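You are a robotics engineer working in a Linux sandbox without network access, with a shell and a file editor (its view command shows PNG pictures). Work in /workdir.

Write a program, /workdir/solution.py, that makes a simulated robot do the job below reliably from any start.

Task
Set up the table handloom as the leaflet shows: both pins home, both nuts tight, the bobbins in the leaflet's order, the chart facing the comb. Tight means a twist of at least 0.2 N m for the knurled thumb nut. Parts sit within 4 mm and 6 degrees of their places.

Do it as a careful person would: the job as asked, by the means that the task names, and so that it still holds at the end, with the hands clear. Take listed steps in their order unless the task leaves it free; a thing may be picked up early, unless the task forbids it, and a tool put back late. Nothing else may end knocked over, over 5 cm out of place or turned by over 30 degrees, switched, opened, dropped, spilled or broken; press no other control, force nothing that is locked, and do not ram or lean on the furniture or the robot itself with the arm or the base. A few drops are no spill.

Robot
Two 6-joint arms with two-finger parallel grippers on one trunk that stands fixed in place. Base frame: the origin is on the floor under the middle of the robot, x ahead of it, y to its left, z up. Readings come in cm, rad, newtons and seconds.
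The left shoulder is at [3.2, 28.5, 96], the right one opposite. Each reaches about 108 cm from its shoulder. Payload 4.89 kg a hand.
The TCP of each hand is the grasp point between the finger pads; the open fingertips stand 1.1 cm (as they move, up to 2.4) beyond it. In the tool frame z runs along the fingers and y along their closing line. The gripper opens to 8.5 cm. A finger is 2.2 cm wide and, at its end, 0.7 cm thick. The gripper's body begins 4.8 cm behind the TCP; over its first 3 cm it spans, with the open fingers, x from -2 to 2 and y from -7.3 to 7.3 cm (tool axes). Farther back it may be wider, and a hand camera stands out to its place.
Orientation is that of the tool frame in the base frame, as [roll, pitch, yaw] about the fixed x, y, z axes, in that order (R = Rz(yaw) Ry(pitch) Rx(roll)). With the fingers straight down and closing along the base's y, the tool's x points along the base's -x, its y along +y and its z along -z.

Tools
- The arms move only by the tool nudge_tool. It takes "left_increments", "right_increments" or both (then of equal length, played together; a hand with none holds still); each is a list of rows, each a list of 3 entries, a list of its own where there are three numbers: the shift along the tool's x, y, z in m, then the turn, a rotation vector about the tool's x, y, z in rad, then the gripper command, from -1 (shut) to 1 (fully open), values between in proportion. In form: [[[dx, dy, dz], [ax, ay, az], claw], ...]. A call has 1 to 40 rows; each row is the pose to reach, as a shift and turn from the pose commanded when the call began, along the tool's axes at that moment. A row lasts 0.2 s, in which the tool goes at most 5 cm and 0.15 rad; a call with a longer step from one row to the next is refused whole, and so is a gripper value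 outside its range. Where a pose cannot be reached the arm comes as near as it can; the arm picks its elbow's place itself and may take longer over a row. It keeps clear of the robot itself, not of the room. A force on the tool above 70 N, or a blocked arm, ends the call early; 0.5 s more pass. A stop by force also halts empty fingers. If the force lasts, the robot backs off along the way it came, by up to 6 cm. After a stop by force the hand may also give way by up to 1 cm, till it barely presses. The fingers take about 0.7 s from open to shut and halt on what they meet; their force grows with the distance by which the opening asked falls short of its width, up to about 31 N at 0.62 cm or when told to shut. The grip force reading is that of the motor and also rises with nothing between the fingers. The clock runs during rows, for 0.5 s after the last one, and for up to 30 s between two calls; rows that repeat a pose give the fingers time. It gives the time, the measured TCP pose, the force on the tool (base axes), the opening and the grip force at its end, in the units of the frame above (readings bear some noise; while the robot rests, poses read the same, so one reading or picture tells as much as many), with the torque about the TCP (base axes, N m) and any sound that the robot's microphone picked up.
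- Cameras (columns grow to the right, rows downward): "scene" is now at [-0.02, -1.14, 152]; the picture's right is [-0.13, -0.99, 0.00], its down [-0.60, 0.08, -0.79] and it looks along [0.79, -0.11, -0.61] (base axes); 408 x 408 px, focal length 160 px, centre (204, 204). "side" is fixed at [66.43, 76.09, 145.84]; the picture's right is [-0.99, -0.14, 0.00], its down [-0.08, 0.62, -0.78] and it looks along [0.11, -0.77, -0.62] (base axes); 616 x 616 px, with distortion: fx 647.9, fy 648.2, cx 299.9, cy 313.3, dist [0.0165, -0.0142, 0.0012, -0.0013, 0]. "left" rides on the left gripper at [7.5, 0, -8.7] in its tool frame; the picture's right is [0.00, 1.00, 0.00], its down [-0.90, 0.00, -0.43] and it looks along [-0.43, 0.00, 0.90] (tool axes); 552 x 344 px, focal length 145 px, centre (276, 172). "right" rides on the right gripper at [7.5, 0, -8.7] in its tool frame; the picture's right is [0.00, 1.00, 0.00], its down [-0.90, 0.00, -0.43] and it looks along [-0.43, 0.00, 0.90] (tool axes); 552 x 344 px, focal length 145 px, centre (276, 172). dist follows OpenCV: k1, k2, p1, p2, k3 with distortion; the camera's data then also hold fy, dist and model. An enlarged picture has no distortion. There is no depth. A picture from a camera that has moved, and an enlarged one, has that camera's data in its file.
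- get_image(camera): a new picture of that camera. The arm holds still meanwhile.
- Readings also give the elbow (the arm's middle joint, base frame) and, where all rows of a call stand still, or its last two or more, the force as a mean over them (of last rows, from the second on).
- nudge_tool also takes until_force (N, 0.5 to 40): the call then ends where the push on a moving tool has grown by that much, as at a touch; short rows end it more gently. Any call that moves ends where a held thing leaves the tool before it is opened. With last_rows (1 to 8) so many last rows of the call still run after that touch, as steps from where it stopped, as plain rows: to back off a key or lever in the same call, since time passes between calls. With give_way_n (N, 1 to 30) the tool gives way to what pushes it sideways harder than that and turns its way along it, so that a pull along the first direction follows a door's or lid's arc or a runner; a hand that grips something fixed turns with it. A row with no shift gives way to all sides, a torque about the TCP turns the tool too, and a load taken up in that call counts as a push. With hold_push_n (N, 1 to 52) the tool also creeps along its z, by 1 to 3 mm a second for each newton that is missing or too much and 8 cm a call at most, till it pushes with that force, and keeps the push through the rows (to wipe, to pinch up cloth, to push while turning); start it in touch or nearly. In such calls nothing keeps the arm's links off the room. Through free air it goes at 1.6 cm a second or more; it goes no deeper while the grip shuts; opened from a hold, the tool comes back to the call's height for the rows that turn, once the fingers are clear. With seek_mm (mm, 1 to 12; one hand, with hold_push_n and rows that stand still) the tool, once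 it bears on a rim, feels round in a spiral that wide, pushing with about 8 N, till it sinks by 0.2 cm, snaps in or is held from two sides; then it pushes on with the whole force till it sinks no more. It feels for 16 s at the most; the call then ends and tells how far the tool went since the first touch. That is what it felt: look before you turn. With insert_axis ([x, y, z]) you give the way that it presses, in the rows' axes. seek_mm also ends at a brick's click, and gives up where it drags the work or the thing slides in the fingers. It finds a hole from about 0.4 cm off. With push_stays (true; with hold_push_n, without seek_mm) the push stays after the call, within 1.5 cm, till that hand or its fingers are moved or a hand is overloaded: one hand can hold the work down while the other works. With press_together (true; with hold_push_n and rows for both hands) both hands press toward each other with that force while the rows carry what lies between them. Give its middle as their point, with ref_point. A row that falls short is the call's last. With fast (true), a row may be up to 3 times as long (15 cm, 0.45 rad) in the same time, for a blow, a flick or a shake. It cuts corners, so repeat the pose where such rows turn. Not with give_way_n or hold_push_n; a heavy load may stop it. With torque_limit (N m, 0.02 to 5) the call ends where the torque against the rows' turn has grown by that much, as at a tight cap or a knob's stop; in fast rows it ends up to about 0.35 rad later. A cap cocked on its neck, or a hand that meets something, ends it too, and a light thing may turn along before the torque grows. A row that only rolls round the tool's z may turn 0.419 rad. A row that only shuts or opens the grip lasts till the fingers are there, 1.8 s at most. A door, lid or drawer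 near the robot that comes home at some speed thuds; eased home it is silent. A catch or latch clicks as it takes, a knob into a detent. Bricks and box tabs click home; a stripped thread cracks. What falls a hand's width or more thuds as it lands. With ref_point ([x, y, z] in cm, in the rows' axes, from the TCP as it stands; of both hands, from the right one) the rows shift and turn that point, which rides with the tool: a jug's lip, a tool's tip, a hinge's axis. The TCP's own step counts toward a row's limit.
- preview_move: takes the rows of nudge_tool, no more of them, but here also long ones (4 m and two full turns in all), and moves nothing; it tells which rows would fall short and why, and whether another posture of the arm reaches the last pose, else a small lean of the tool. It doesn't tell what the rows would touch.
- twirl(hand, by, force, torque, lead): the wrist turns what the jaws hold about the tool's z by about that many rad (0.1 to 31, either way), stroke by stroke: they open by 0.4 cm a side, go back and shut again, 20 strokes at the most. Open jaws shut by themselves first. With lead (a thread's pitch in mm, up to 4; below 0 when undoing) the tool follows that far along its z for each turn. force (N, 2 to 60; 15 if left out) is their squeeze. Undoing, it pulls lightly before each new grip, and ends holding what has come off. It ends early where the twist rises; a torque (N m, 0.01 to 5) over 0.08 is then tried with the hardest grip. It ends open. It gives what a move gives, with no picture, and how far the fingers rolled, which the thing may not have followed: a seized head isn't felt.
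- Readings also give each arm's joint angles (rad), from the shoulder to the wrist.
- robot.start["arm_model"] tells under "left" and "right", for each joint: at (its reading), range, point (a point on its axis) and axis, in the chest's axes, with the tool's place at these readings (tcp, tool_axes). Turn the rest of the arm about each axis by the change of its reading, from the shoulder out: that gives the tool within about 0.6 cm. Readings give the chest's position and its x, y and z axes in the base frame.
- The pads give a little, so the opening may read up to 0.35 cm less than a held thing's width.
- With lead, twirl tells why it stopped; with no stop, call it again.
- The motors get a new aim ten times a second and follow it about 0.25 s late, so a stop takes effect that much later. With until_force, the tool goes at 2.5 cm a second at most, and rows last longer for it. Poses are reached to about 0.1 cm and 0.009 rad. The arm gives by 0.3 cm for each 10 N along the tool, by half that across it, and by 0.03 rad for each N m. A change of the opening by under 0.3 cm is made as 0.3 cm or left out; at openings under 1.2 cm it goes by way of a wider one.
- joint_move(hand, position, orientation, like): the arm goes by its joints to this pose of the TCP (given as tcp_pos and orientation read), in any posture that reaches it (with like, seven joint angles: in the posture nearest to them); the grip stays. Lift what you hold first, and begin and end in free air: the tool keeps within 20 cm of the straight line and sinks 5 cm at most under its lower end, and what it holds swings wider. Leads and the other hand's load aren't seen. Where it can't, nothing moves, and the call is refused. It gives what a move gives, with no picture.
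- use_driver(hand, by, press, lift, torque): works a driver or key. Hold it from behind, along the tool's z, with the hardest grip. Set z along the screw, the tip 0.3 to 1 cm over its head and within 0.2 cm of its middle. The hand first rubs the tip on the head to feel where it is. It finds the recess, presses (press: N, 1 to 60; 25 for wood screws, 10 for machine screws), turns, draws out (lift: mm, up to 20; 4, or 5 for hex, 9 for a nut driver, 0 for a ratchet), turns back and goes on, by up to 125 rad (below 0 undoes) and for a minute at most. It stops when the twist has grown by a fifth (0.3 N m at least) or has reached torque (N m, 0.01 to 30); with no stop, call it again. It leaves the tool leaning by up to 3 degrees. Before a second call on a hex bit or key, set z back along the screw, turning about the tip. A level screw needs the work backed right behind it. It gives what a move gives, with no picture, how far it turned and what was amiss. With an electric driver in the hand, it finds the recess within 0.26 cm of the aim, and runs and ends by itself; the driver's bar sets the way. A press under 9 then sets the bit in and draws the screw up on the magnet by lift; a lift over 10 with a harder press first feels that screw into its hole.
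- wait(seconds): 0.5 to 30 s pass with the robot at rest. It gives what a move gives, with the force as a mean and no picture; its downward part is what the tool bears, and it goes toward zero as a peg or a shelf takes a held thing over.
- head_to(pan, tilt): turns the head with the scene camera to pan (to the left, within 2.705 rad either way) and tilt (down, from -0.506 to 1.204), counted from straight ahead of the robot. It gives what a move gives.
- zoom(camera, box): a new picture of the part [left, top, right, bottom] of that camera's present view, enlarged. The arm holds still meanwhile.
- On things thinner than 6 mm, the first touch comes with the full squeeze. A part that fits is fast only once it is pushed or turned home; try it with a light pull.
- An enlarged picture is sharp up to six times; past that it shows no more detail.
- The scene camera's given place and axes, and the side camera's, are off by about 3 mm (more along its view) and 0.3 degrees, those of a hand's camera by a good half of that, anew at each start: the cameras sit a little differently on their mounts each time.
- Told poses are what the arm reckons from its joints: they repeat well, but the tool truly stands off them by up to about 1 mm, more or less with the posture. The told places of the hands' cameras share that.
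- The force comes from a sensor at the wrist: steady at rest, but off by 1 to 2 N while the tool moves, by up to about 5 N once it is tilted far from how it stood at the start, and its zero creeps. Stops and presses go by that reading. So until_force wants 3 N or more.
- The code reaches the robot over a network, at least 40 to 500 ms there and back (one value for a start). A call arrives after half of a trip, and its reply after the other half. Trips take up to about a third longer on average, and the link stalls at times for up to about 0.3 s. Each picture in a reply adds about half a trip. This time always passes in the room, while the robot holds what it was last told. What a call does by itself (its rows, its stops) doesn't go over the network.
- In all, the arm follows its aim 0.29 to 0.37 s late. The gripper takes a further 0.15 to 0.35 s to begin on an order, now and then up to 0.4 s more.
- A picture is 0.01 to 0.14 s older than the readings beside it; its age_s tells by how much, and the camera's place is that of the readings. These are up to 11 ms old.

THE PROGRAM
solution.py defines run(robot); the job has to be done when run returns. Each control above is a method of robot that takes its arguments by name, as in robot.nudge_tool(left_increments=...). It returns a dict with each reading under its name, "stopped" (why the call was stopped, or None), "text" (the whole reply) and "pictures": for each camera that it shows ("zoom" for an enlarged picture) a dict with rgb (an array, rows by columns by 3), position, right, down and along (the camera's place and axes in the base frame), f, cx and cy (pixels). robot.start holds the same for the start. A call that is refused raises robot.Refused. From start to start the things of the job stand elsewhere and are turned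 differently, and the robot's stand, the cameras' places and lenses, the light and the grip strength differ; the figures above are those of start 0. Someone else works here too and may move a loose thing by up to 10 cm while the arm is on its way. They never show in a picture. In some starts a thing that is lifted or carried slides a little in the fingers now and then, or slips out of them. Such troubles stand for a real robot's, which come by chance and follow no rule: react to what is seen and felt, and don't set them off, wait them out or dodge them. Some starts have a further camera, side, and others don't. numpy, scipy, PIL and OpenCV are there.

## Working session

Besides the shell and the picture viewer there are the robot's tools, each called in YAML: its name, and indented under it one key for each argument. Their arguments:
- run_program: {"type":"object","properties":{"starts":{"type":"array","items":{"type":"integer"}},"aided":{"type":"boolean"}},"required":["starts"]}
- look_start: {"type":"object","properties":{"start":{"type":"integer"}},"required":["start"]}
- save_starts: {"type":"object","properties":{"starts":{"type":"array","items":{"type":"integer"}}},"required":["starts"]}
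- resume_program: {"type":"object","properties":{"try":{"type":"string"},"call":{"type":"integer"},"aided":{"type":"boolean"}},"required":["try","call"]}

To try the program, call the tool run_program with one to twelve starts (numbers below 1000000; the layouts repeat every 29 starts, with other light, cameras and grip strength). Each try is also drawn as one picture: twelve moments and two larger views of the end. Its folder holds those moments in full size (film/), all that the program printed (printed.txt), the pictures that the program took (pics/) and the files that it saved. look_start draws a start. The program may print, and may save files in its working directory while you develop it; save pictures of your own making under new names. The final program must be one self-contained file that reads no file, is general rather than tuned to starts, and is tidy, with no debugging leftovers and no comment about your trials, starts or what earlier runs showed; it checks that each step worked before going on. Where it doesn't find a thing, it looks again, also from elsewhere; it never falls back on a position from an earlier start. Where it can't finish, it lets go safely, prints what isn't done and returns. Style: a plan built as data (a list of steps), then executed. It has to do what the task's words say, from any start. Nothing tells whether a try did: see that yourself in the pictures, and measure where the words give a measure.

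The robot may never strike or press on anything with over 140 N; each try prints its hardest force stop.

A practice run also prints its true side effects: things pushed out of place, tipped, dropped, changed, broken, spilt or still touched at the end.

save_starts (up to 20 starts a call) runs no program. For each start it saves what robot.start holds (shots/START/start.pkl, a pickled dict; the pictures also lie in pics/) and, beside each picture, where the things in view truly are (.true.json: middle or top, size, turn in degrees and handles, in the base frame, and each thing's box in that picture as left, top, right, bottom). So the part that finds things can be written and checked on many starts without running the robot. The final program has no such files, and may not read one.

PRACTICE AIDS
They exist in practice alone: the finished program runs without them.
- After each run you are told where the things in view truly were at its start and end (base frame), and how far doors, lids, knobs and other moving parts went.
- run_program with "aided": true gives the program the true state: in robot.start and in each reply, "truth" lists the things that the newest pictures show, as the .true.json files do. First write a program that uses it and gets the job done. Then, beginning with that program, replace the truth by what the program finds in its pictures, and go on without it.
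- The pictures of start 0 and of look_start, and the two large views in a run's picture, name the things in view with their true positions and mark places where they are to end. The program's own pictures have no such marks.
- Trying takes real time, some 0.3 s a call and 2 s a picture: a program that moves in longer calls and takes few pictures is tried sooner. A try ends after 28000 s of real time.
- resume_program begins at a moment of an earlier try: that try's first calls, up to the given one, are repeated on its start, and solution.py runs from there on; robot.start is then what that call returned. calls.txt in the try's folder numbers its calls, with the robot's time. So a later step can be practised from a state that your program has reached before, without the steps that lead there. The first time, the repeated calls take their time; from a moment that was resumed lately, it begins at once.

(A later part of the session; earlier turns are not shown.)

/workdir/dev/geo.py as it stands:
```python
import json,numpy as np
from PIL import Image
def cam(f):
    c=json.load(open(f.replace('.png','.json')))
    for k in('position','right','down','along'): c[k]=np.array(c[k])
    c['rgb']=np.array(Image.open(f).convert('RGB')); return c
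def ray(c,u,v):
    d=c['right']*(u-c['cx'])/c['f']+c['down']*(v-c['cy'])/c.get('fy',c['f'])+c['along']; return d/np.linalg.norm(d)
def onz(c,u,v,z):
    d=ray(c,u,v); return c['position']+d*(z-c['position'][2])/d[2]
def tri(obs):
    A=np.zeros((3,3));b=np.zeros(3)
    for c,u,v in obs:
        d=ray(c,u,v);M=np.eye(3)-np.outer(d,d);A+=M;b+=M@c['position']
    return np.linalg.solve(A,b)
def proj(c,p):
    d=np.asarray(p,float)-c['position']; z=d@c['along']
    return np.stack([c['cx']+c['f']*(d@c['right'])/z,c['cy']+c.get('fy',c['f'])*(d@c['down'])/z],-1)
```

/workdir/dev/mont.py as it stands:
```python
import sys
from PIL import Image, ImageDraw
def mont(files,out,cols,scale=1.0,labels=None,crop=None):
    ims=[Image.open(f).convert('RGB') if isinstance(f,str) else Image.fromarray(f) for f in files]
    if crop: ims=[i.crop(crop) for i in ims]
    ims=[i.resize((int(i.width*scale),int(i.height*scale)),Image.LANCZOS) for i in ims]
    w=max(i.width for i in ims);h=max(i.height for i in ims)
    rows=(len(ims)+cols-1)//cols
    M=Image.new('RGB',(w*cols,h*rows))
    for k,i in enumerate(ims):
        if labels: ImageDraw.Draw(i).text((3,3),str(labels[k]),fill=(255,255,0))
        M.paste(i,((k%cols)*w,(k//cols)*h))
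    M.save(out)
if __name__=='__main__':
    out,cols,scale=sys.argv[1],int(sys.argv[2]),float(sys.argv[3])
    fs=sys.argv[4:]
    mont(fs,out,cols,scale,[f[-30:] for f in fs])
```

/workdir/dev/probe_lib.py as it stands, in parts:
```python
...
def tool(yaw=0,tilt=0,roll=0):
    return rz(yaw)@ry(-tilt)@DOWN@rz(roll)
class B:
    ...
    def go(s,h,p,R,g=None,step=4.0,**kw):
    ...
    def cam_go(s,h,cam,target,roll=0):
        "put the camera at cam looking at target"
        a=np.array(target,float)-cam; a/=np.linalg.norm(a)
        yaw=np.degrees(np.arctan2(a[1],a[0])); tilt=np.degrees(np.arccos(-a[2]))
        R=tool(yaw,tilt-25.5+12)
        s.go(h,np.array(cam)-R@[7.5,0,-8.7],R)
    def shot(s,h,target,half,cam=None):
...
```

```bash
cd /workdir; cat dev/probe_lib.py > solution.py; cat >> solution.py <<'E'
def run(robot):
    b=B(robot)
    b.go('left',[55,35,108],tool())
    b.go('right',[75,-8,108],tool(10,30))
    b.go('right',[92,-3,104],tool(0,50))
    BR=np.array([98.1,-15.8,74.8]);TR=np.array([112.6,-18.6,101]);TL=np.array([120.9,22.7,101])
    for i in range(3):
        for j in range(4):
            u=(3.5-j)/4*0.96+0.02; v=(2.5-i)/3*0.87+0.03
            b.shot('right',BR+(TL-TR)*u+(TR-BR)*v,4.5)
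    # base
    b.go('right',[75,-8,104],tool(10,30))
    for cam in ([68,-7,92],[80,-7,97],[70,-24,90],[72,6,90]):
        b.cam_go('right',np.array(cam,float),[80.5,-7,76])
        b.shot('right',[80.5,-7,76],10)
        b.shot('right',[80.5,-17.5,77],4)
        b.shot('right',[80.5,3.5,77],4)
        b.shot('right',[75.5,-7,77],3)
        b.shot('right',[85.5,-7,77],4)
    for cam in ([80,-37,105],[62,-37,92],[78,-58,92]):
        b.cam_go('right',np.array(cam,float),[80.5,-37,76])
        b.shot('right',[80.5,-37,76],18)
        b.shot('right',[75,-28.7,77],4)
        b.shot('right',[95,-28.7,77],4)
        b.shot('right',[72,-40,77],7)
        b.shot('right',[88,-40,77],7)
    b.go('right',[60,-40,105],tool())
    for cam,t in (([62,22,92],[72,22,75]),([74,23,100],[76,23,75]),([66,24,98],[90,24,84]),([72,46,98],[90,28,85]),([88,54,100],[90,28,85])):
        b.cam_go('left',np.array(cam,float),t)
        b.shot('left',[80,24,78],18)
        b.shot('left',[67,16.7,75],3.5)
        b.shot('left',[73.5,19,76],3.5)
        b.shot('left',[81,15,77],5)
        b.shot('left',[82,28.5,79],6.5)
        b.shot('left',[90.7,30.3,86],13)
        b.shot('left',[90.7,30.3,79],5)
        b.shot('left',[90.7,30.3,87],5)
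        b.shot('left',[90.7,30.3,94],5)
E
```

```text
(no output)
```

run_program:
  starts: [0]
  aided: true

```text
start 0: the program ran to its end; ended at 85 s after 109 calls; force stops 0; side effects: none; picture: runs/005_start0/film.png
truly, at the start (base frame, cm): loom base middle [80.5, -7.0, 76.6], turned -90.0 degrees; locking pin middle [68.1, 30.1, 75.4], turned -5.0 degrees; loom upright middle [89.7, 17.3, 85.7], turned -95.0 degrees; locking pin middle [67.0, 16.7, 75.4], turned -5.0 degrees; loom upright middle [90.7, 30.3, 85.7], turned -95.0 degrees; warp beam middle [80.1, -33.9, 76.7], turned 5.0 degrees; warp beam middle [80.5, -38.9, 76.7], turned 5.0 degrees; head rail middle [85.1, -28.7, 77.4], turned 1.0 degrees; heddle rod middle [88.6, -49.2, 75.9], turned -159.0 degrees; red wool bobbin middle [73.7, 20.9, 76.4], turned -95.0 degrees; blue wool bobbin middle [73.3, 16.6, 76.4], turned -95.0 degrees; yellow wool bobbin middle [74.4, 29.7, 76.4], turned -95.0 degrees; cream wool bobbin middle [74.8, 34.1, 76.4], turned -95.0 degrees; green wool bobbin middle [73.0, 12.2, 76.4], turned -95.0 degrees; black wool bobbin middle [74.1, 25.3, 76.4], turned -95.0 degrees; carpet chart middle [82.0, 28.5, 79.6], turned -95.0 degrees
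truly, at the end (base frame, cm): loom base middle [80.5, -7.0, 76.6], turned -90.0 degrees; locking pin middle [68.1, 30.1, 75.4], turned -5.0 degrees; loom upright middle [89.7, 17.3, 85.7], turned -95.0 degrees; locking pin middle [67.0, 16.7, 75.4], turned -5.0 degrees; loom upright middle [90.7, 30.3, 85.7], turned -95.0 degrees; warp beam middle [80.1, -33.9, 76.7], turned 5.0 degrees; warp beam middle [80.5, -38.9, 76.7], turned 5.0 degrees; head rail middle [85.1, -28.7, 77.4], turned 1.0 degrees; heddle rod middle [88.6, -49.2, 75.9], turned -159.0 degrees; red wool bobbin middle [73.7, 20.9, 76.4], turned -95.0 degrees; blue wool bobbin middle [73.3, 16.6, 76.4], turned -95.0 degrees; yellow wool bobbin middle [74.4, 29.7, 76.4], turned -95.0 degrees; cream wool bobbin middle [74.8, 34.1, 76.4], turned -95.0 degrees; green wool bobbin middle [73.0, 12.2, 76.4], turned -95.0 degrees; black wool bobbin middle [74.1, 25.3, 76.4], turned -95.0 degrees; carpet chart middle [82.0, 28.5, 79.6], turned -95.0 degrees
9, 1.733, 1.567, -0.136] 2.0
go right [ 75  -8 108] err [0.01 0.07 0.05] [-0.003 -0.004  0.002] None [0.4, 0.4, 1.6] 8.53 [0.305, 0.429, 0.0, 1.414, 2.36, 1.639, 0.113] 4.7
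go right [ 92  -3 104] err [ 0.02 -0.02  0.05] [ 0.    -0.004 -0.007] None [0.6, 0.0, 2.5] 8.53 [0.351, 0.871, 0.0, 0.988, 2.697, 1.834, 0.239] 6.6
go right [ 75  -8 104] err [-0.02 -0.08 -0.18] [-0.001  0.012  0.   ] None [0.6, 0.3, 1.9] 8.53 [0.304, 0.456, 0.0, 1.496, 2.485, 1.637, 0.112] 13.8
go right [78.43 -7.   87.19] err [-0.04 -0.03  0.04] [-0.006 -0.007  0.003] None [-0.2, 0.2, 1.3] 8.53 [0.323, 0.742, 0.0, 1.422, 2.564, 1.705, 0.295] 15.7
go right [85.5  -7.   86.92] err [-0.3  -0.01 -0.02] [0.005 0.022 0.002] None [0.9, -0.6, -0.4] 8.53 [0.246, 1.318, 0.0, 0.103, 1.237, 1.52, 0.241] 20.4
go right [ 75.98 -14.32  88.45] err [ 0.01 -0.    0.02] [-0.    -0.     0.004] None [0.0, -1.3, 2.1] 8.53 [0.01, 0.634, 0.0, 1.731, 2.806, 0.976, -0.874] 26.0
go right [78.08 -3.3  87.07] err [ 0.03 -0.02  0.03] [-0.002 -0.003 -0.002] None [0.4, 1.3, 0.1] 8.53 [0.494, 0.941, 0.0, 1.011, 2.007, 2.168, 1.471] 32.5
go right [ 85.44 -37.    94.88] err [-0.01  0.06  0.1 ] [-0.001  0.003 -0.001] None [-0.1, 1.0, -0.1] 8.53 [-0.098, 0.956, 0.0, 0.607, 1.351, 1.593, -0.096] 37.6
go right [ 73.16 -37.    89.3 ] err [ 0.03 -0.08 -0.03] [0.003 0.001 0.006] None [-0.4, 0.3, 2.5] 8.53 [-0.162, 0.468, 0.0, 2.007, 3.093, 1.475, -0.138] 42.1
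go right [ 79.34 -46.76  90.04] err [0.01 0.02 0.01] [-0.002  0.001 -0.004] None [0.5, -1.8, 2.8] 8.53 [-0.454, 0.716, 0.0, 1.295, 1.749, 0.929, -1.99] 47.6
go right [ 60 -40 105] err [-0.03  0.04  0.  ] [-0.004 -0.    -0.002] None [0.0, 0.4, 0.4] 8.53 [-0.211, 0.099, 0.0, 1.705, 1.805, 1.574, -0.211] 53.3
go left [71.71 22.   85.87] err [ 0.06 -0.07  0.  ] [-0.003 -0.     0.003] None [-1.1, -0.2, 0.8] 8.53 [0.11, 0.541, 0.0, 1.765, 2.601, 1.6, 0.11] 55.8
go left [80.06 23.   90.24] err [-0.04 -0.01  0.01] [ 0.005 -0.001  0.002] None [-0.5, -0.4, -0.7] 8.53 [0.073, 0.819, 0.0, 0.991, 1.653, 1.564, 0.073] 61.5
go left [77.47 24.   97.4 ] err [ 0.01  0.05 -0.  ] [-0.001  0.001  0.002] None [-0.3, -0.5, 1.5] 8.53 [0.082, 0.482, 0.0, 1.841, 3.129, 1.628, 0.059] 68.2
go left [80.12 37.88 98.04] err [-0.   -0.01 -0.02] [-0.002  0.003 -0.002] None [-0.6, -2.4, 1.3] 8.53 [-0.365, 0.497, 0.0, 1.73, 2.672, 0.799, -0.972] 74.5
go left [88.88 42.56 99.47] err [-0.    0.    0.03] [-0.002  0.002  0.004] None [-0.6, -2.3, 0.0] 8.53 [-0.38, 0.922, 0.0, 0.716, 1.328, 0.805, -1.995] 80.7
```

```bash
cd /workdir; ls runs/005_start0/pics/*zoom.png | xargs -n1 basename | tr '\n' ' '; python3 -c "
import sys,glob; sys.path.insert(0,'dev')
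from mont import mont
import numpy as np
from PIL import Image
fs=sorted(glob.glob('runs/005_start0/pics/*zoom.png'))
ims=[np.array(Image.open(f).convert('RGB'))[::-1,::-1,:][:,60:492].copy() for f in fs[:12]]
mont(ims,'v/a.png',4,1.1)
"
```

```text
005_zoom.png 006_zoom.png 007_zoom.png 008_zoom.png 009_zoom.png 010_zoom.png 011_zoom.png 012_zoom.png 013_zoom.png 014_zoom.png 015_zoom.png 016_zoom.png 020_zoom.png 021_zoom.png 022_zoom.png 024_zoom.png 025_zoom.png 027_zoom.png 028_zoom.png 029_zoom.png 030_zoom.png 032_zoom.png 034_zoom.png 035_zoom.png 036_zoom.png 038_zoom.png 039_zoom.png 042_zoom.png 043_zoom.png 044_zoom.png 045_zoom.png 046_zoom.png 049_zoom.png 050_zoom.png 051_zoom.png 052_zoom.png 053_zoom.png 055_zoom.png 056_zoom.png 058_zoom.png 059_zoom.png 060_zoom.png 062_zoom.png 064_zoom.png 065_zoom.png 066_zoom.png 067_zoom.png 071_zoom.png 072_zoom.png 073_zoom.png 074_zoom.png 075_zoom.png 076_zoom.png 077_zoom.png 079_zoom.png 080_zoom.png 082_zoom.png 083_zoom.png 084_zoom.png 085_zoom.png 086_zoom.png 087_zoom.png 089_zoom.png 090_zoom.png 091_zoom.png 093_zoom.png 094_zoom.png 095_zoom.png 097_zoom.png 098_zoom.png 099_zoom.png 100_zoom.png 101_zoom.png 102_zoom.png 105_zoom.png 106_zoom.png 107_zoom.png 108_zoom.png 109_zoom.png 110_zoom.png 111_zoom.png 112_zoom.png 113_zoom.png 116_zoom.png 117_zoom.png 118_zoom.png 119_zoom.png 120_zoom.png 121_zoom.png 122_zoom.png 123_zoom.png 124_zoom.png 
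```

View /workdir/v/a.png

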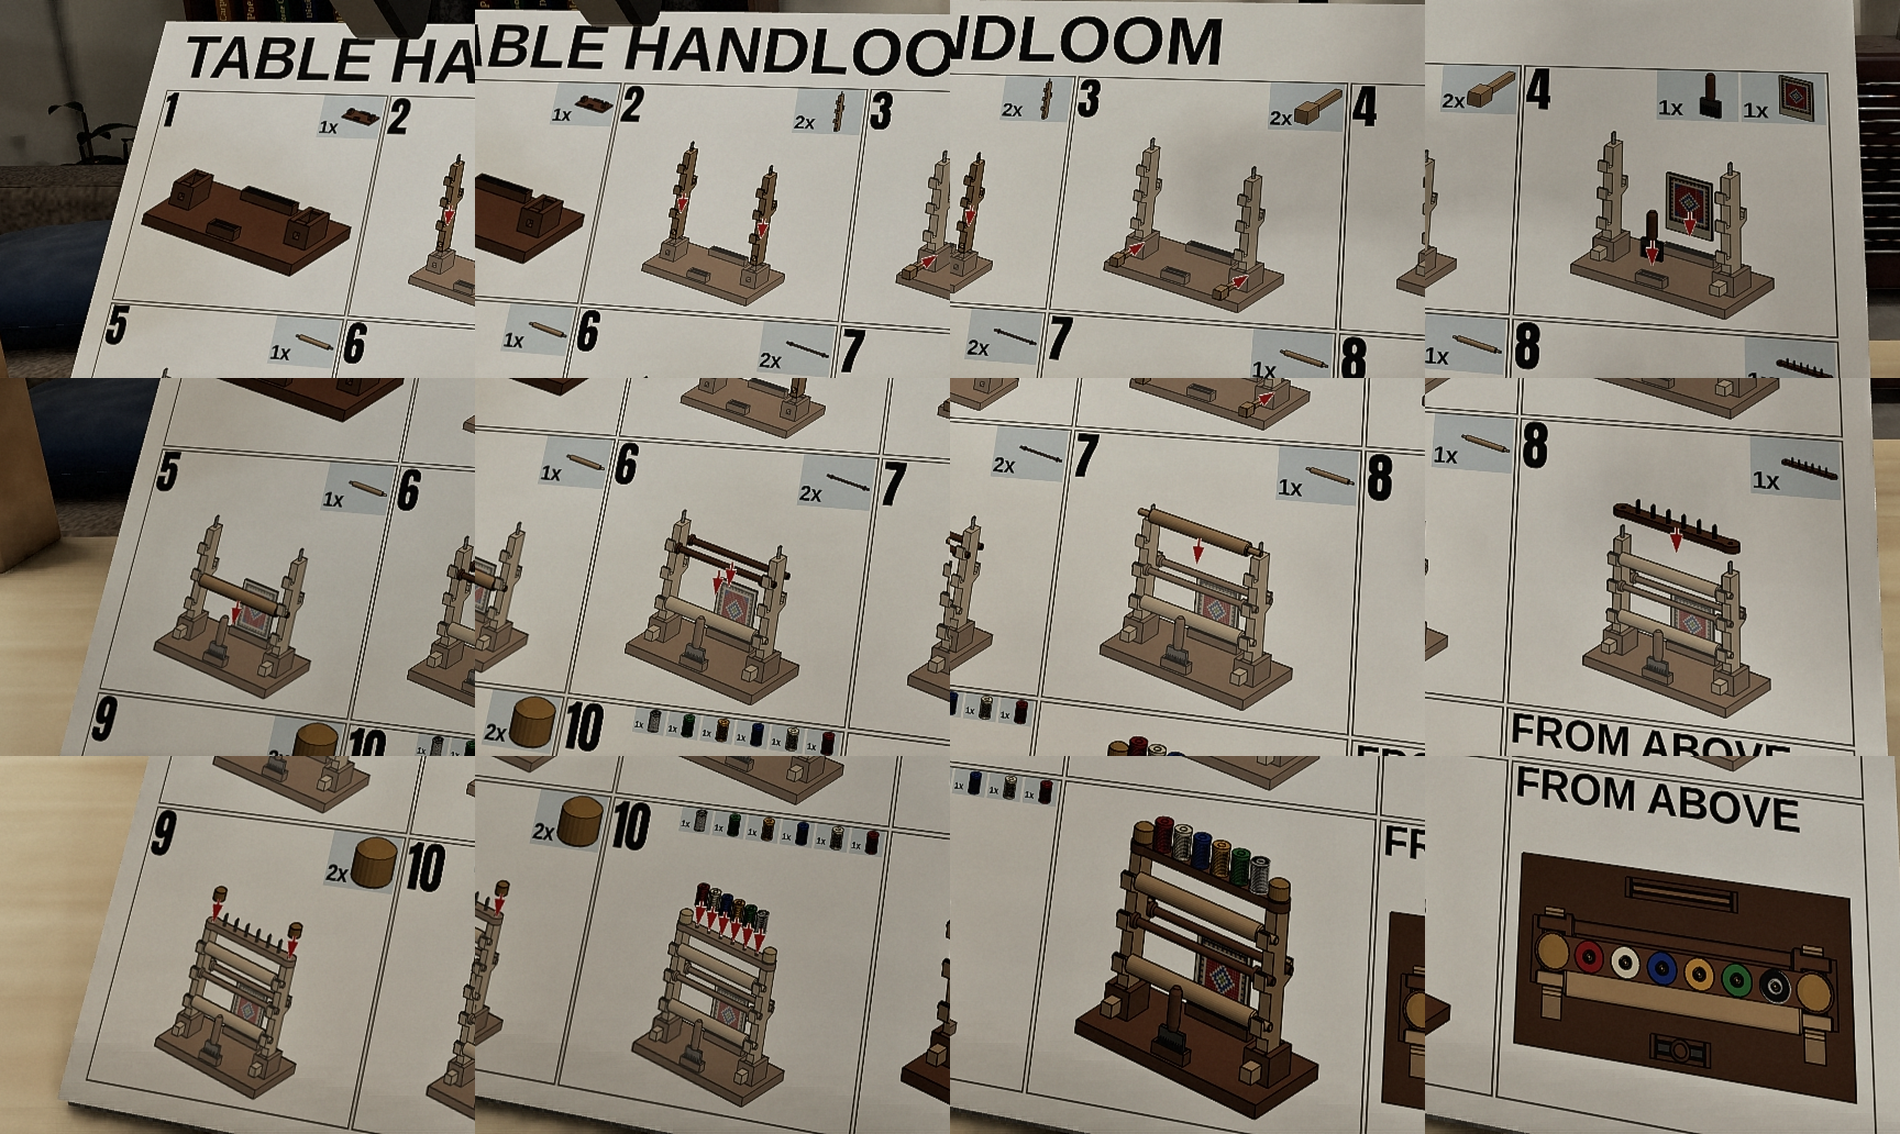

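```bash
cd /workdir; python3 -c "
import sys,glob; sys.path.insert(0,'dev')
from mont import mont
fs=sorted(glob.glob('runs/005_start0/pics/*zoom.png'))
sel=[12,13,15,16,17,18,20,21,22,23,27,28]
mont([fs[i] for i in sel],'v/a.png',3,1.0,[fs[i][-12:-9] for i in sel])
sel=list(range(32,47))
mont([fs[i] for i in sel],'v/b.png',3,1.0,[fs[i][-12:-9] for i in sel])
"
```

```text
(no output)
```

View /workdir/v/a.png

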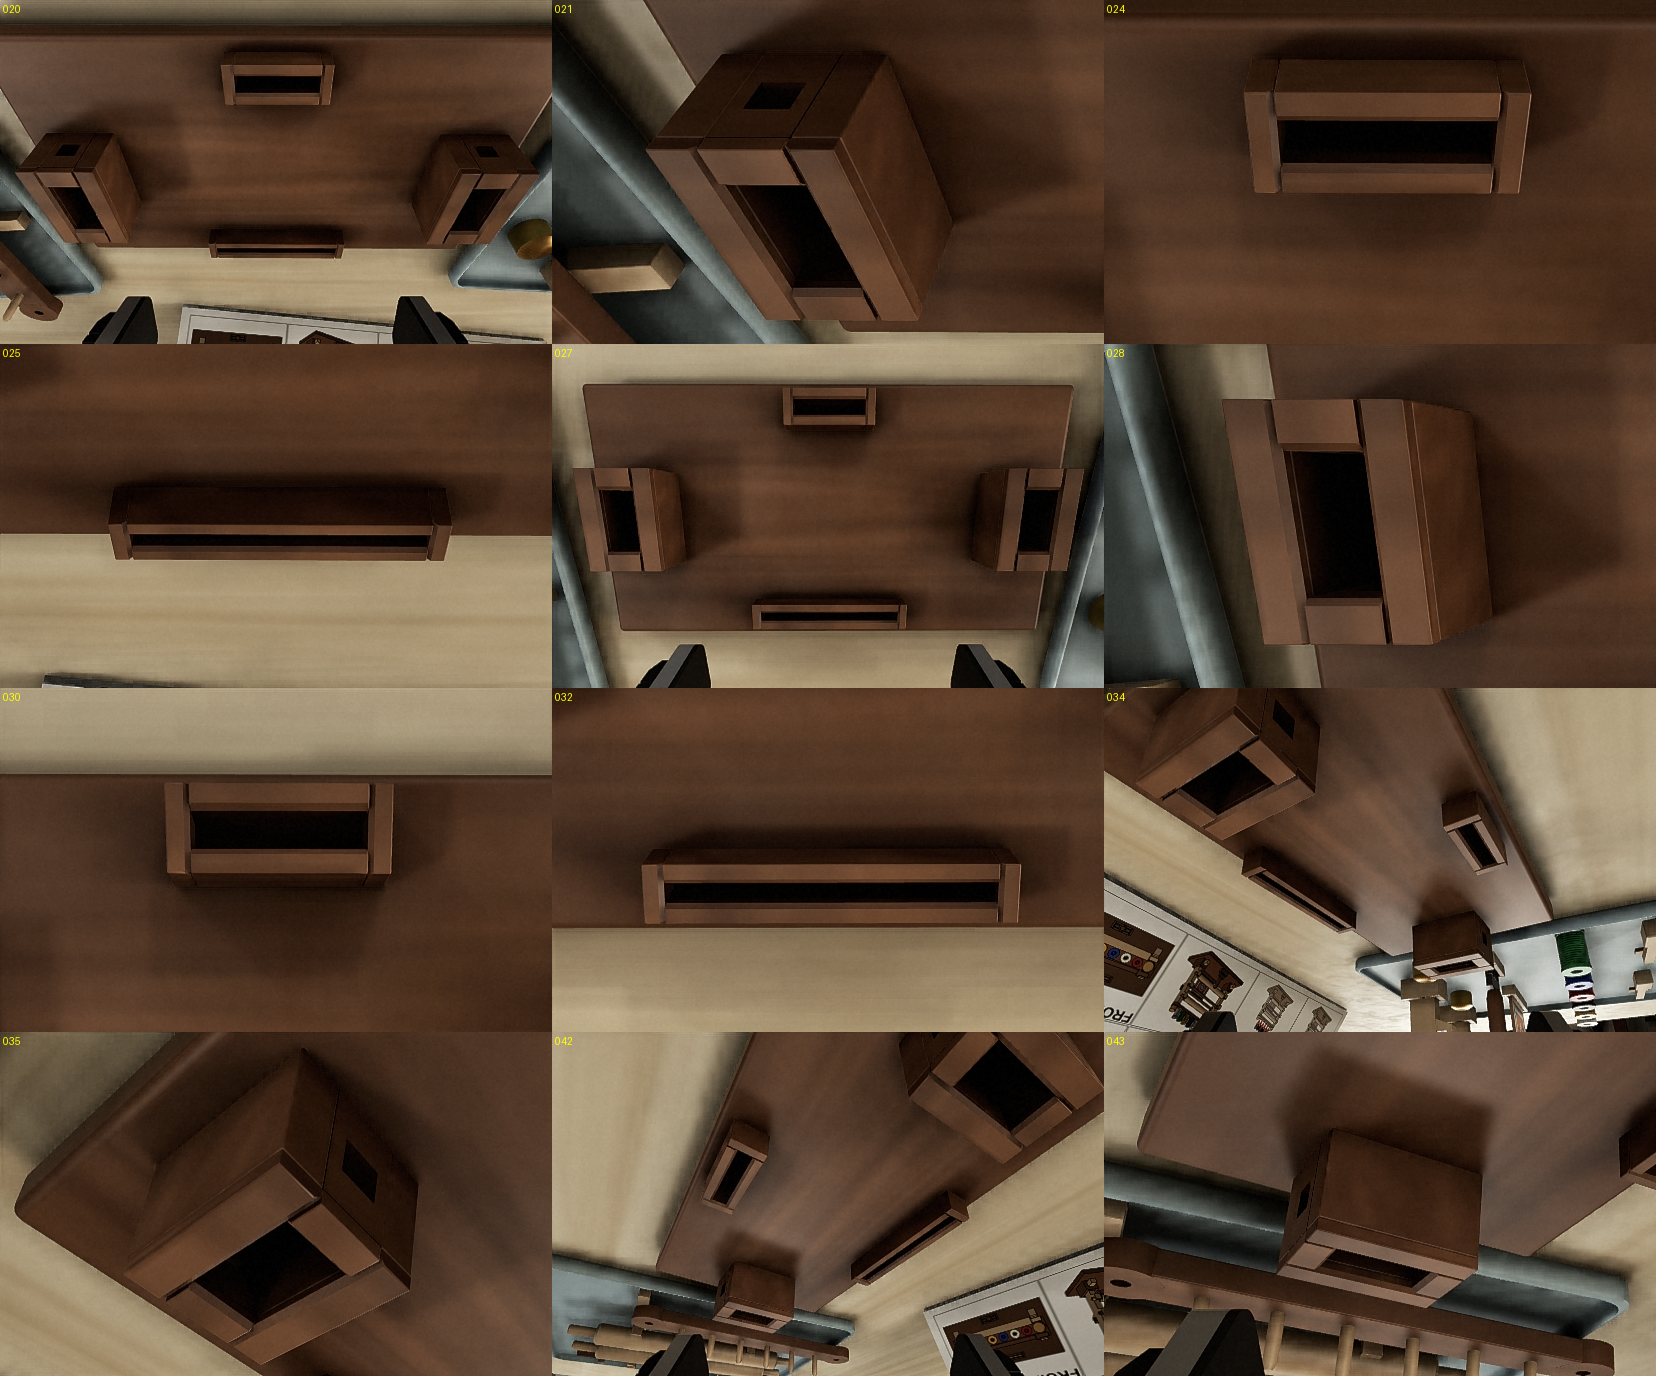

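View /workdir/v/b.png

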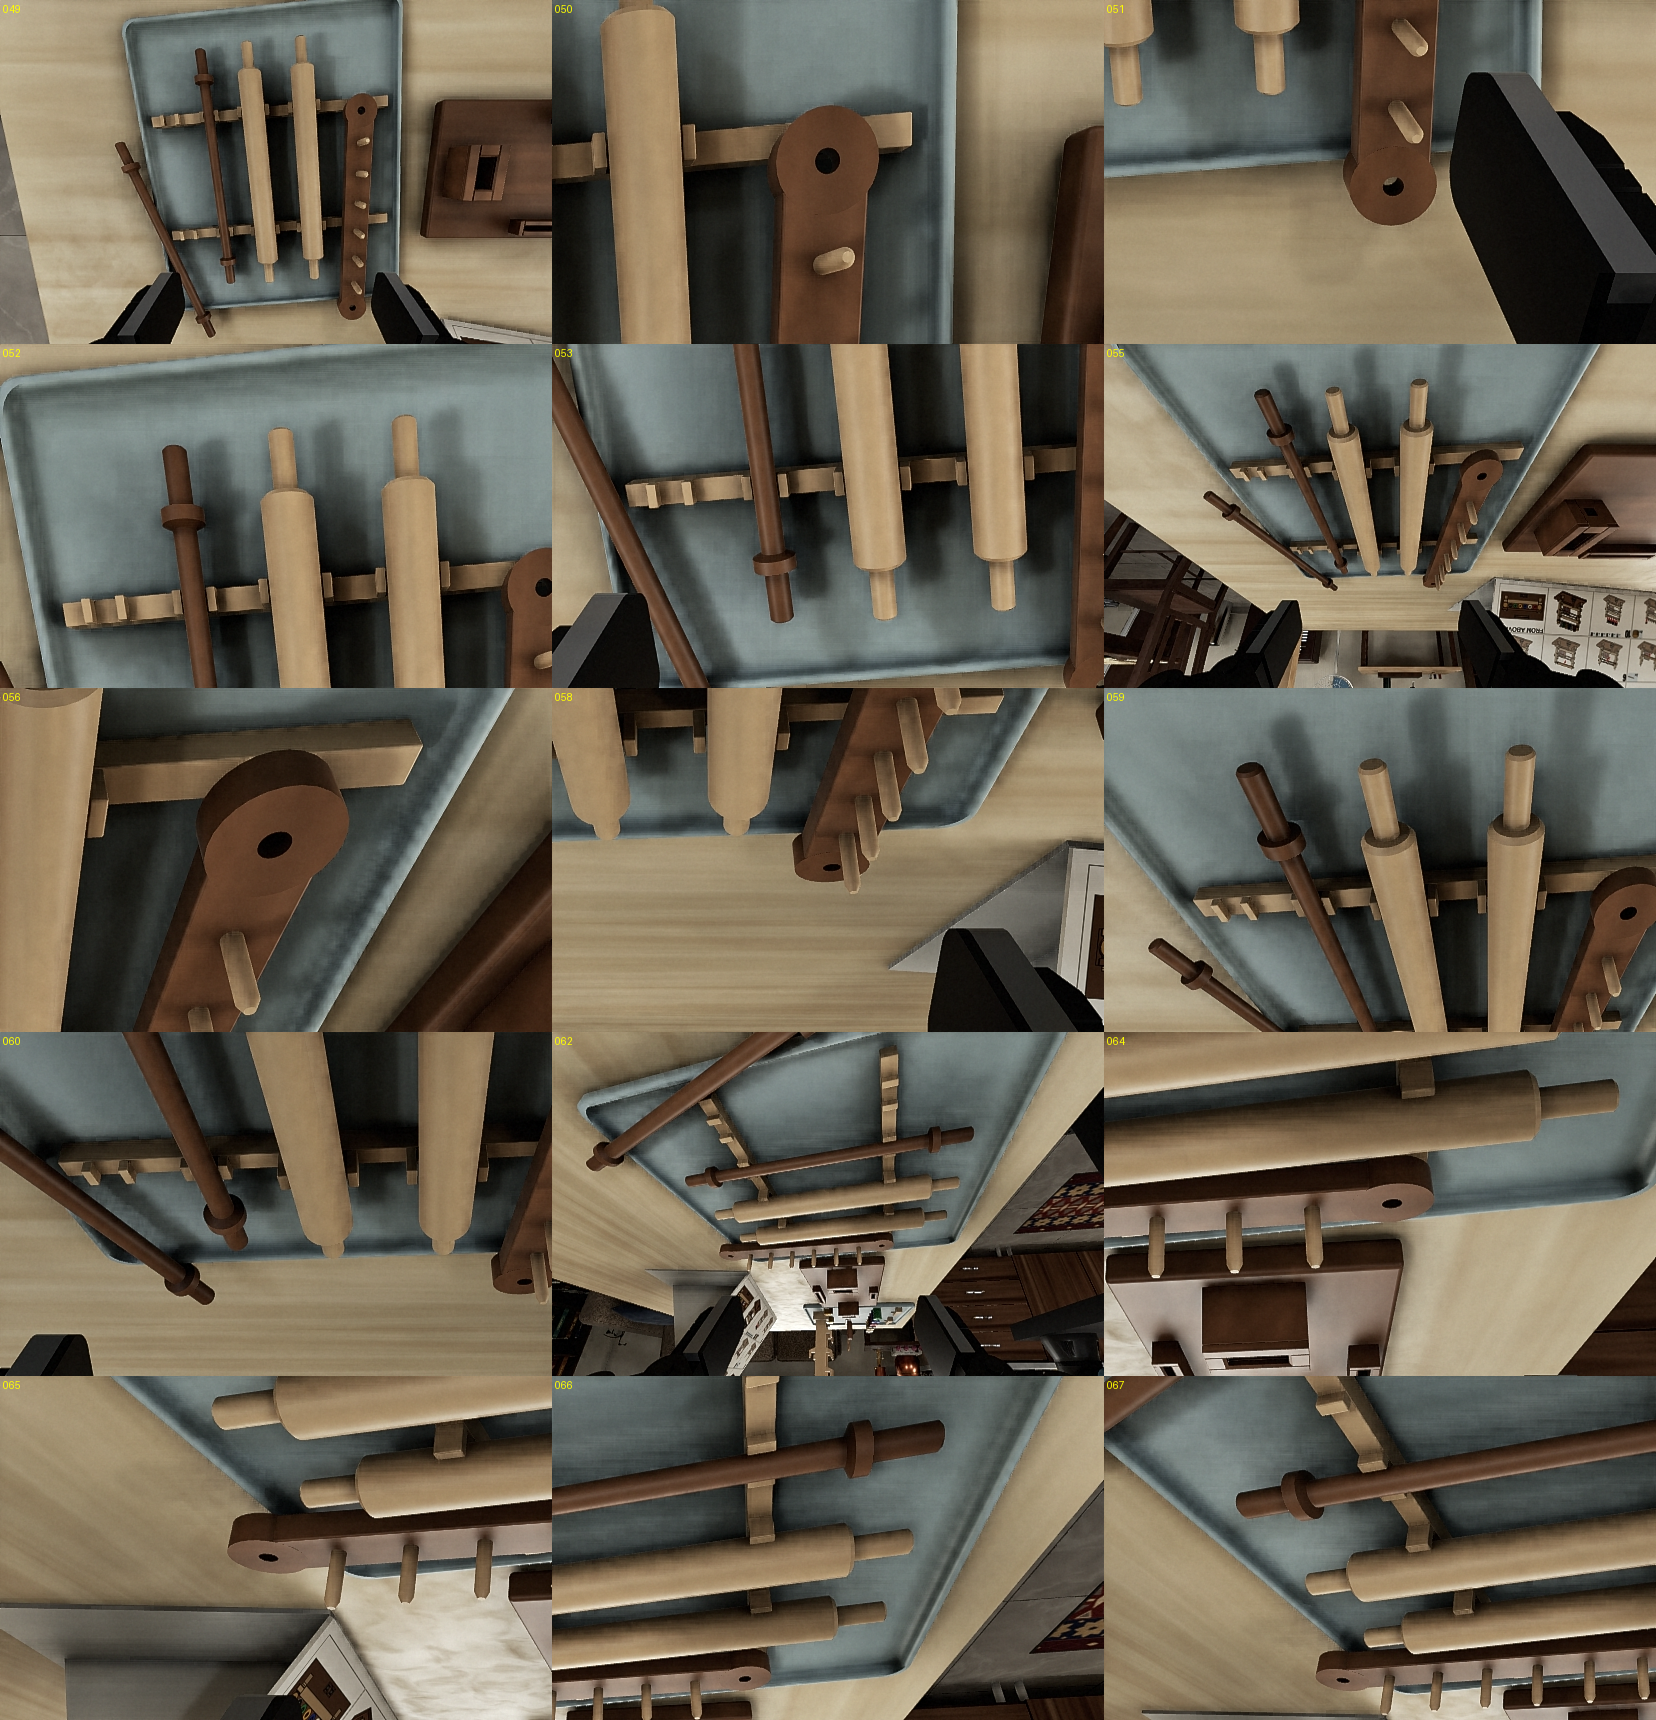

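```bash
cd /workdir; python3 -c "
import sys,glob; sys.path.insert(0,'dev')
from mont import mont
fs=sorted(glob.glob('runs/005_start0/pics/*zoom.png'))
n=[71,72,74,75,82,83,85,86,94,97,99,100]
mont([f'runs/005_start0/pics/{i:03d}_zoom.png' for i in n],'v/a.png',3,1.0,n)
n=[105,108,109,110,111,112,113,119,120,121,122,123]
mont([f'runs/005_start0/pics/{i:03d}_zoom.png' for i in n],'v/b.png',3,1.0,n)
"
```

```text
(no output)
```

View /workdir/v/a.png

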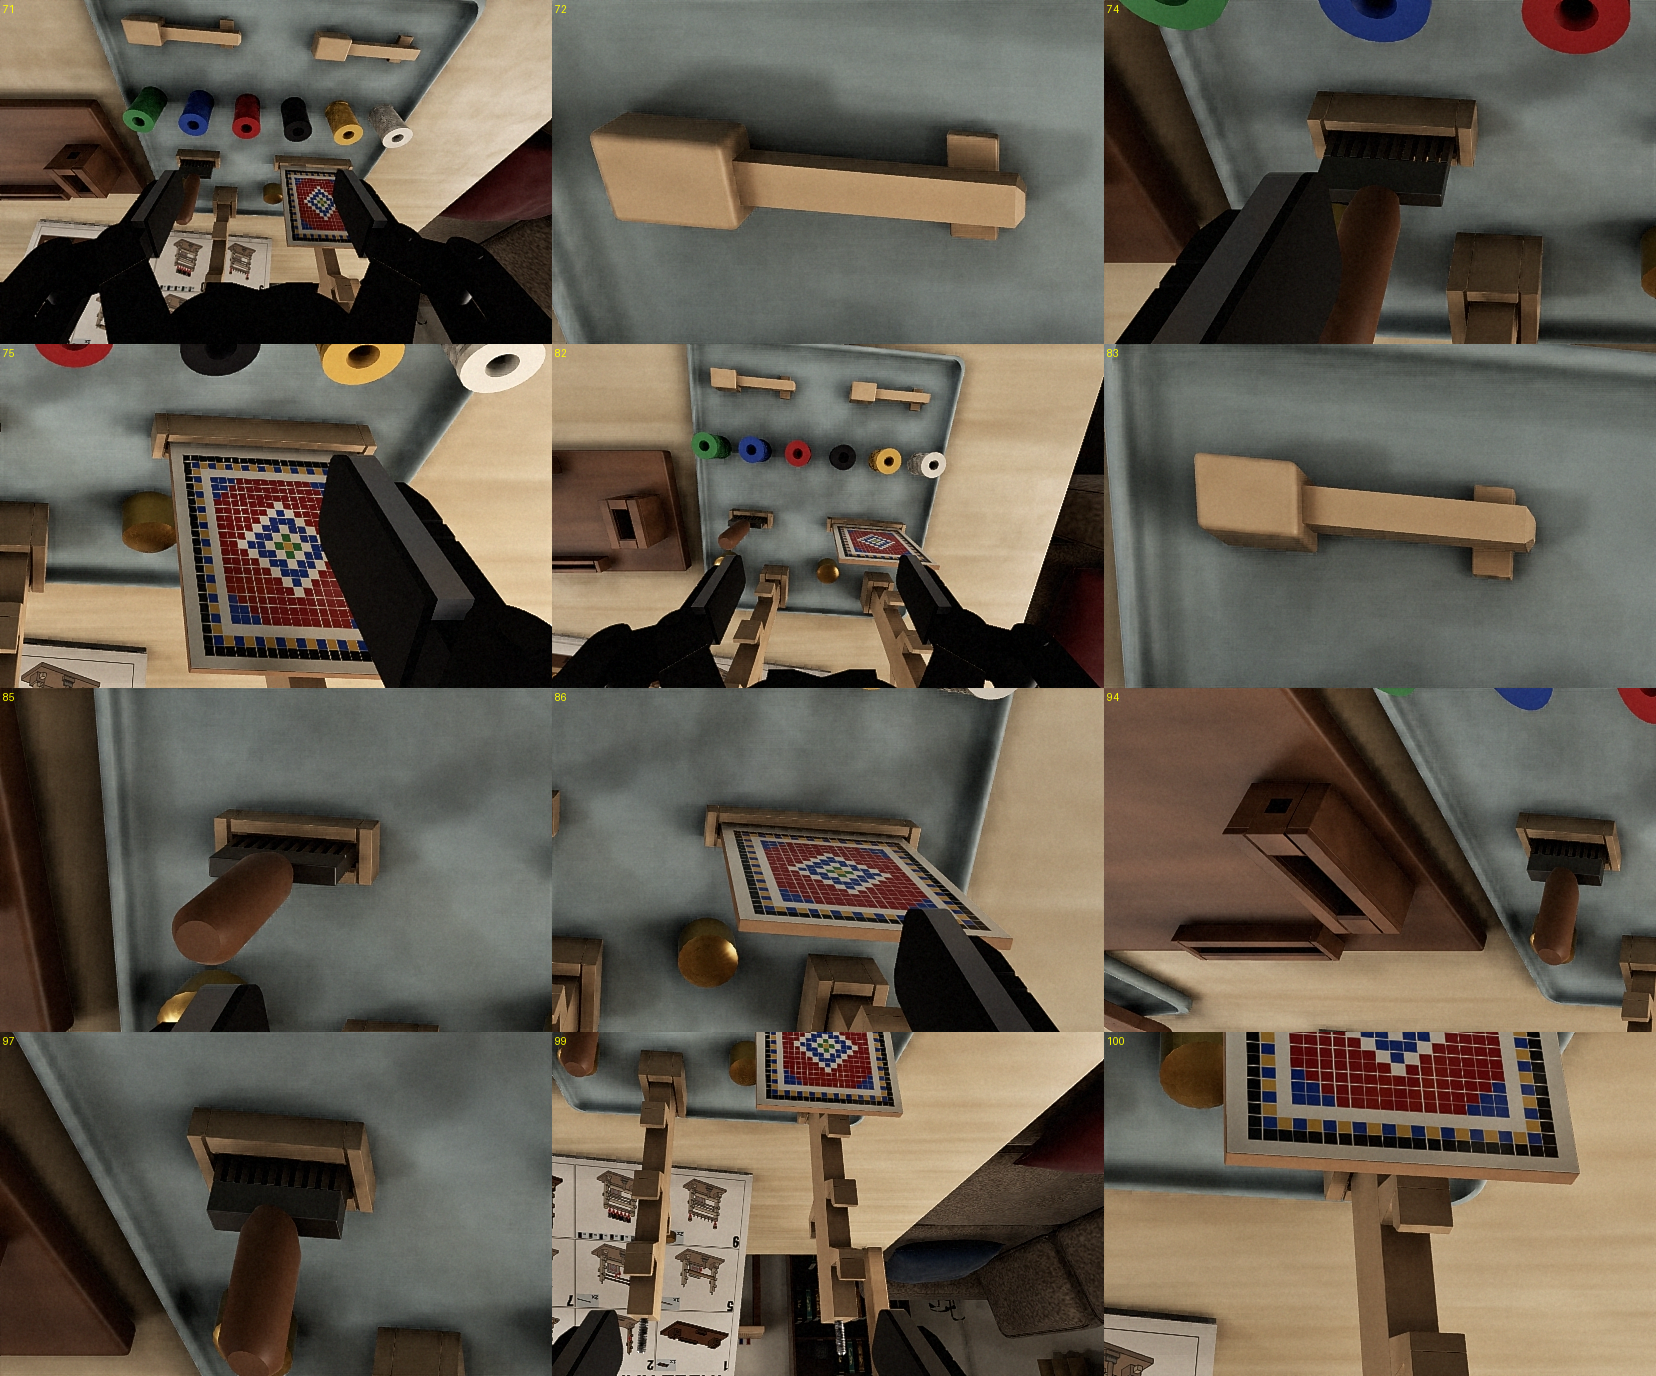

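View /workdir/v/b.png

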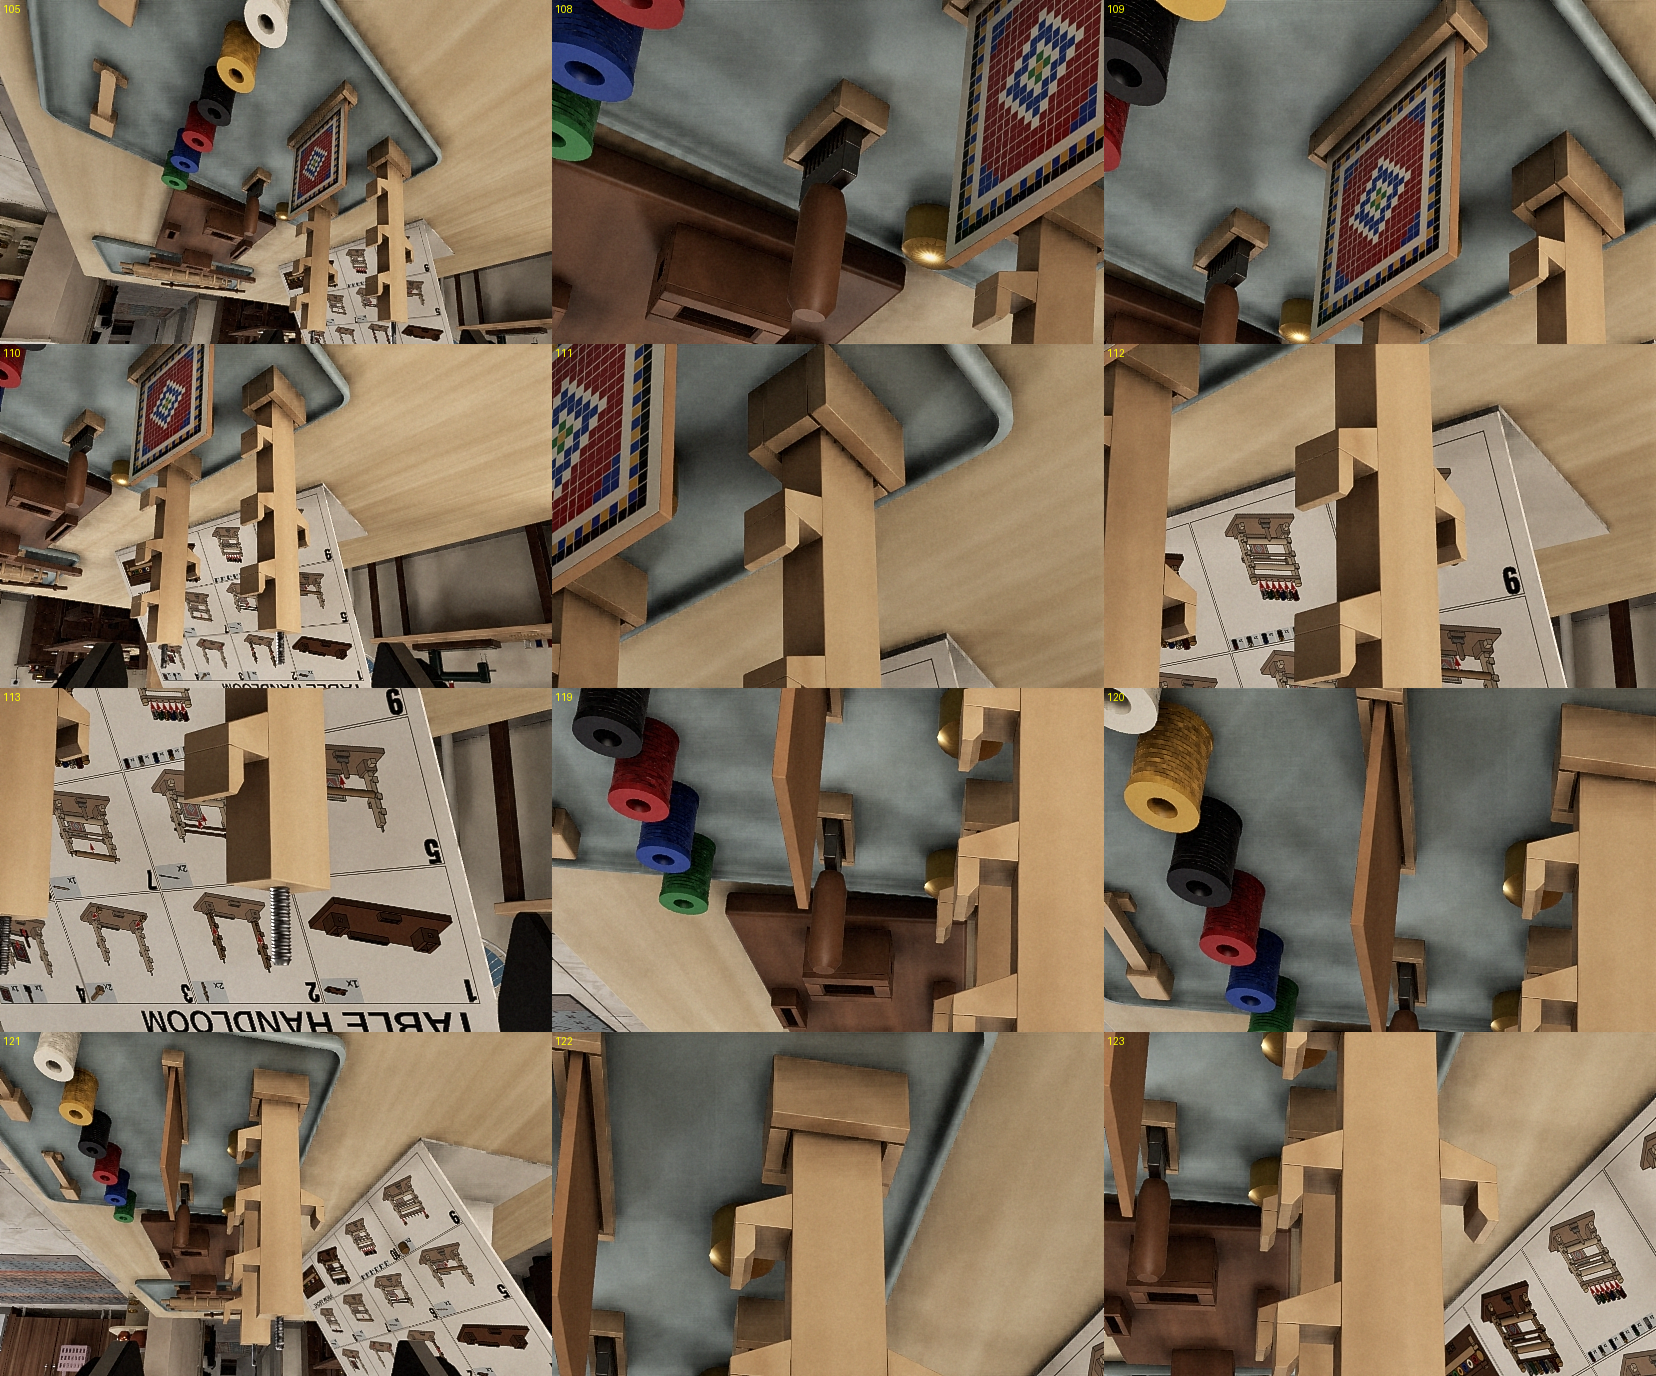

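```bash
cd /workdir; cat >> dev/geo.py <<'E'
import cv2
def ortho(c,o,ex,ey,xr,yr,s=40,grid=1.0,gamma=0.7):
    ex=np.array(ex,float);ey=np.array(ey,float)
    xs=np.arange(xr[0],xr[1],1/s); ys=np.arange(yr[1],yr[0],-1/s)
    X,Y=np.meshgrid(xs,ys); P=np.array(o)+X[...,None]*ex+Y[...,None]*ey
    uv=proj(c,P).astype(np.float32)-0.5
    im=cv2.remap(c['rgb'],uv[...,0],uv[...,1],cv2.INTER_CUBIC)
    im=(255*(im/255.)**gamma).astype(np.uint8); ov=im.copy()
    for x in np.arange(np.ceil(xr[0]/grid)*grid,xr[1],grid):
        u=int(round((x-xr[0])*s)); cv2.line(ov,(u,0),(u,im.shape[0]),(0,255,255),1)
    for y in np.arange(np.ceil(yr[0]/grid)*grid,yr[1],grid):
        v=int(round((yr[1]-y)*s)); cv2.line(ov,(0,v),(im.shape[1],v),(0,255,255),1)
    im=cv2.addWeighted(im,0.7,ov,0.3,0)
    for x in np.arange(np.ceil(xr[0]/grid)*grid,xr[1],grid):
        u=int(round((x-xr[0])*s)); cv2.putText(im,f'{x:g}',(u+1,10),0,0.35,(255,255,0),1)
    for y in np.arange(np.ceil(yr[0]/grid)*grid,yr[1],grid):
        v=int(round((yr[1]-y)*s)); cv2.putText(im,f'{y:g}',(0,v-2),0,0.35,(255,255,0),1)
    return im
def hcat(ims):
    h=max(i.shape[0] for i in ims); return np.hstack([np.pad(i,((0,h-i.shape[0]),(0,4),(0,0))) for i in ims])
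def vcat(ims):
    w=max(i.shape[1] for i in ims); return np.vstack([np.pad(i,((0,4),(0,w-i.shape[1]),(0,0))) for i in ims])
def save(im,f='v/a.png'): Image.fromarray(im).save(f)
E
python3 -c "
import sys; sys.path.insert(0,'dev')
from geo import *
P=lambda i:cam(f'runs/005_start0/pics/{i:03d}_zoom.png')
# loom frame: x to the robot's right, y away
ex=[0,-1,0];ey=[1,0,0];ez=[0,0,1]
a=ortho(P(28),[80.5,-7,79.2],ex,ey,(7,13),(-3.5,3.5),60)
b=ortho(P(29),[80.5,-7,79.2],ex,ey,(-13,-7),(-3.5,3.5),60)
c=ortho(P(21),[80.5-2.5,-7,74],ex,ez,(7,13),(0,7),60)
d=ortho(P(22),[80.5-2.5,-7,74],ex,ez,(-13,-7),(0,7),60)
e=ortho(P(30),[80.5,-7,76.8],ex,ey,(-3,3),(-8,-3),60)
f=ortho(P(24),[80.5,-7,76.8],ex,ey,(-3,3),(-8,-3),60)
g=ortho(P(32),[80.5,-7,76.8],ex,ey,(-6,6),(4,8),60)
h=ortho(P(25),[80.5,-7,76.8],ex,ey,(-6,6),(4,8),60)
i=ortho(P(27),[80.5,-7,75.4],ex,ey,(-15,15),(-8,8),24)
save(vcat([hcat([a,b,c,d]),hcat([e,f,i]),hcat([g,h])]))
"
```

```text
(no output)
```

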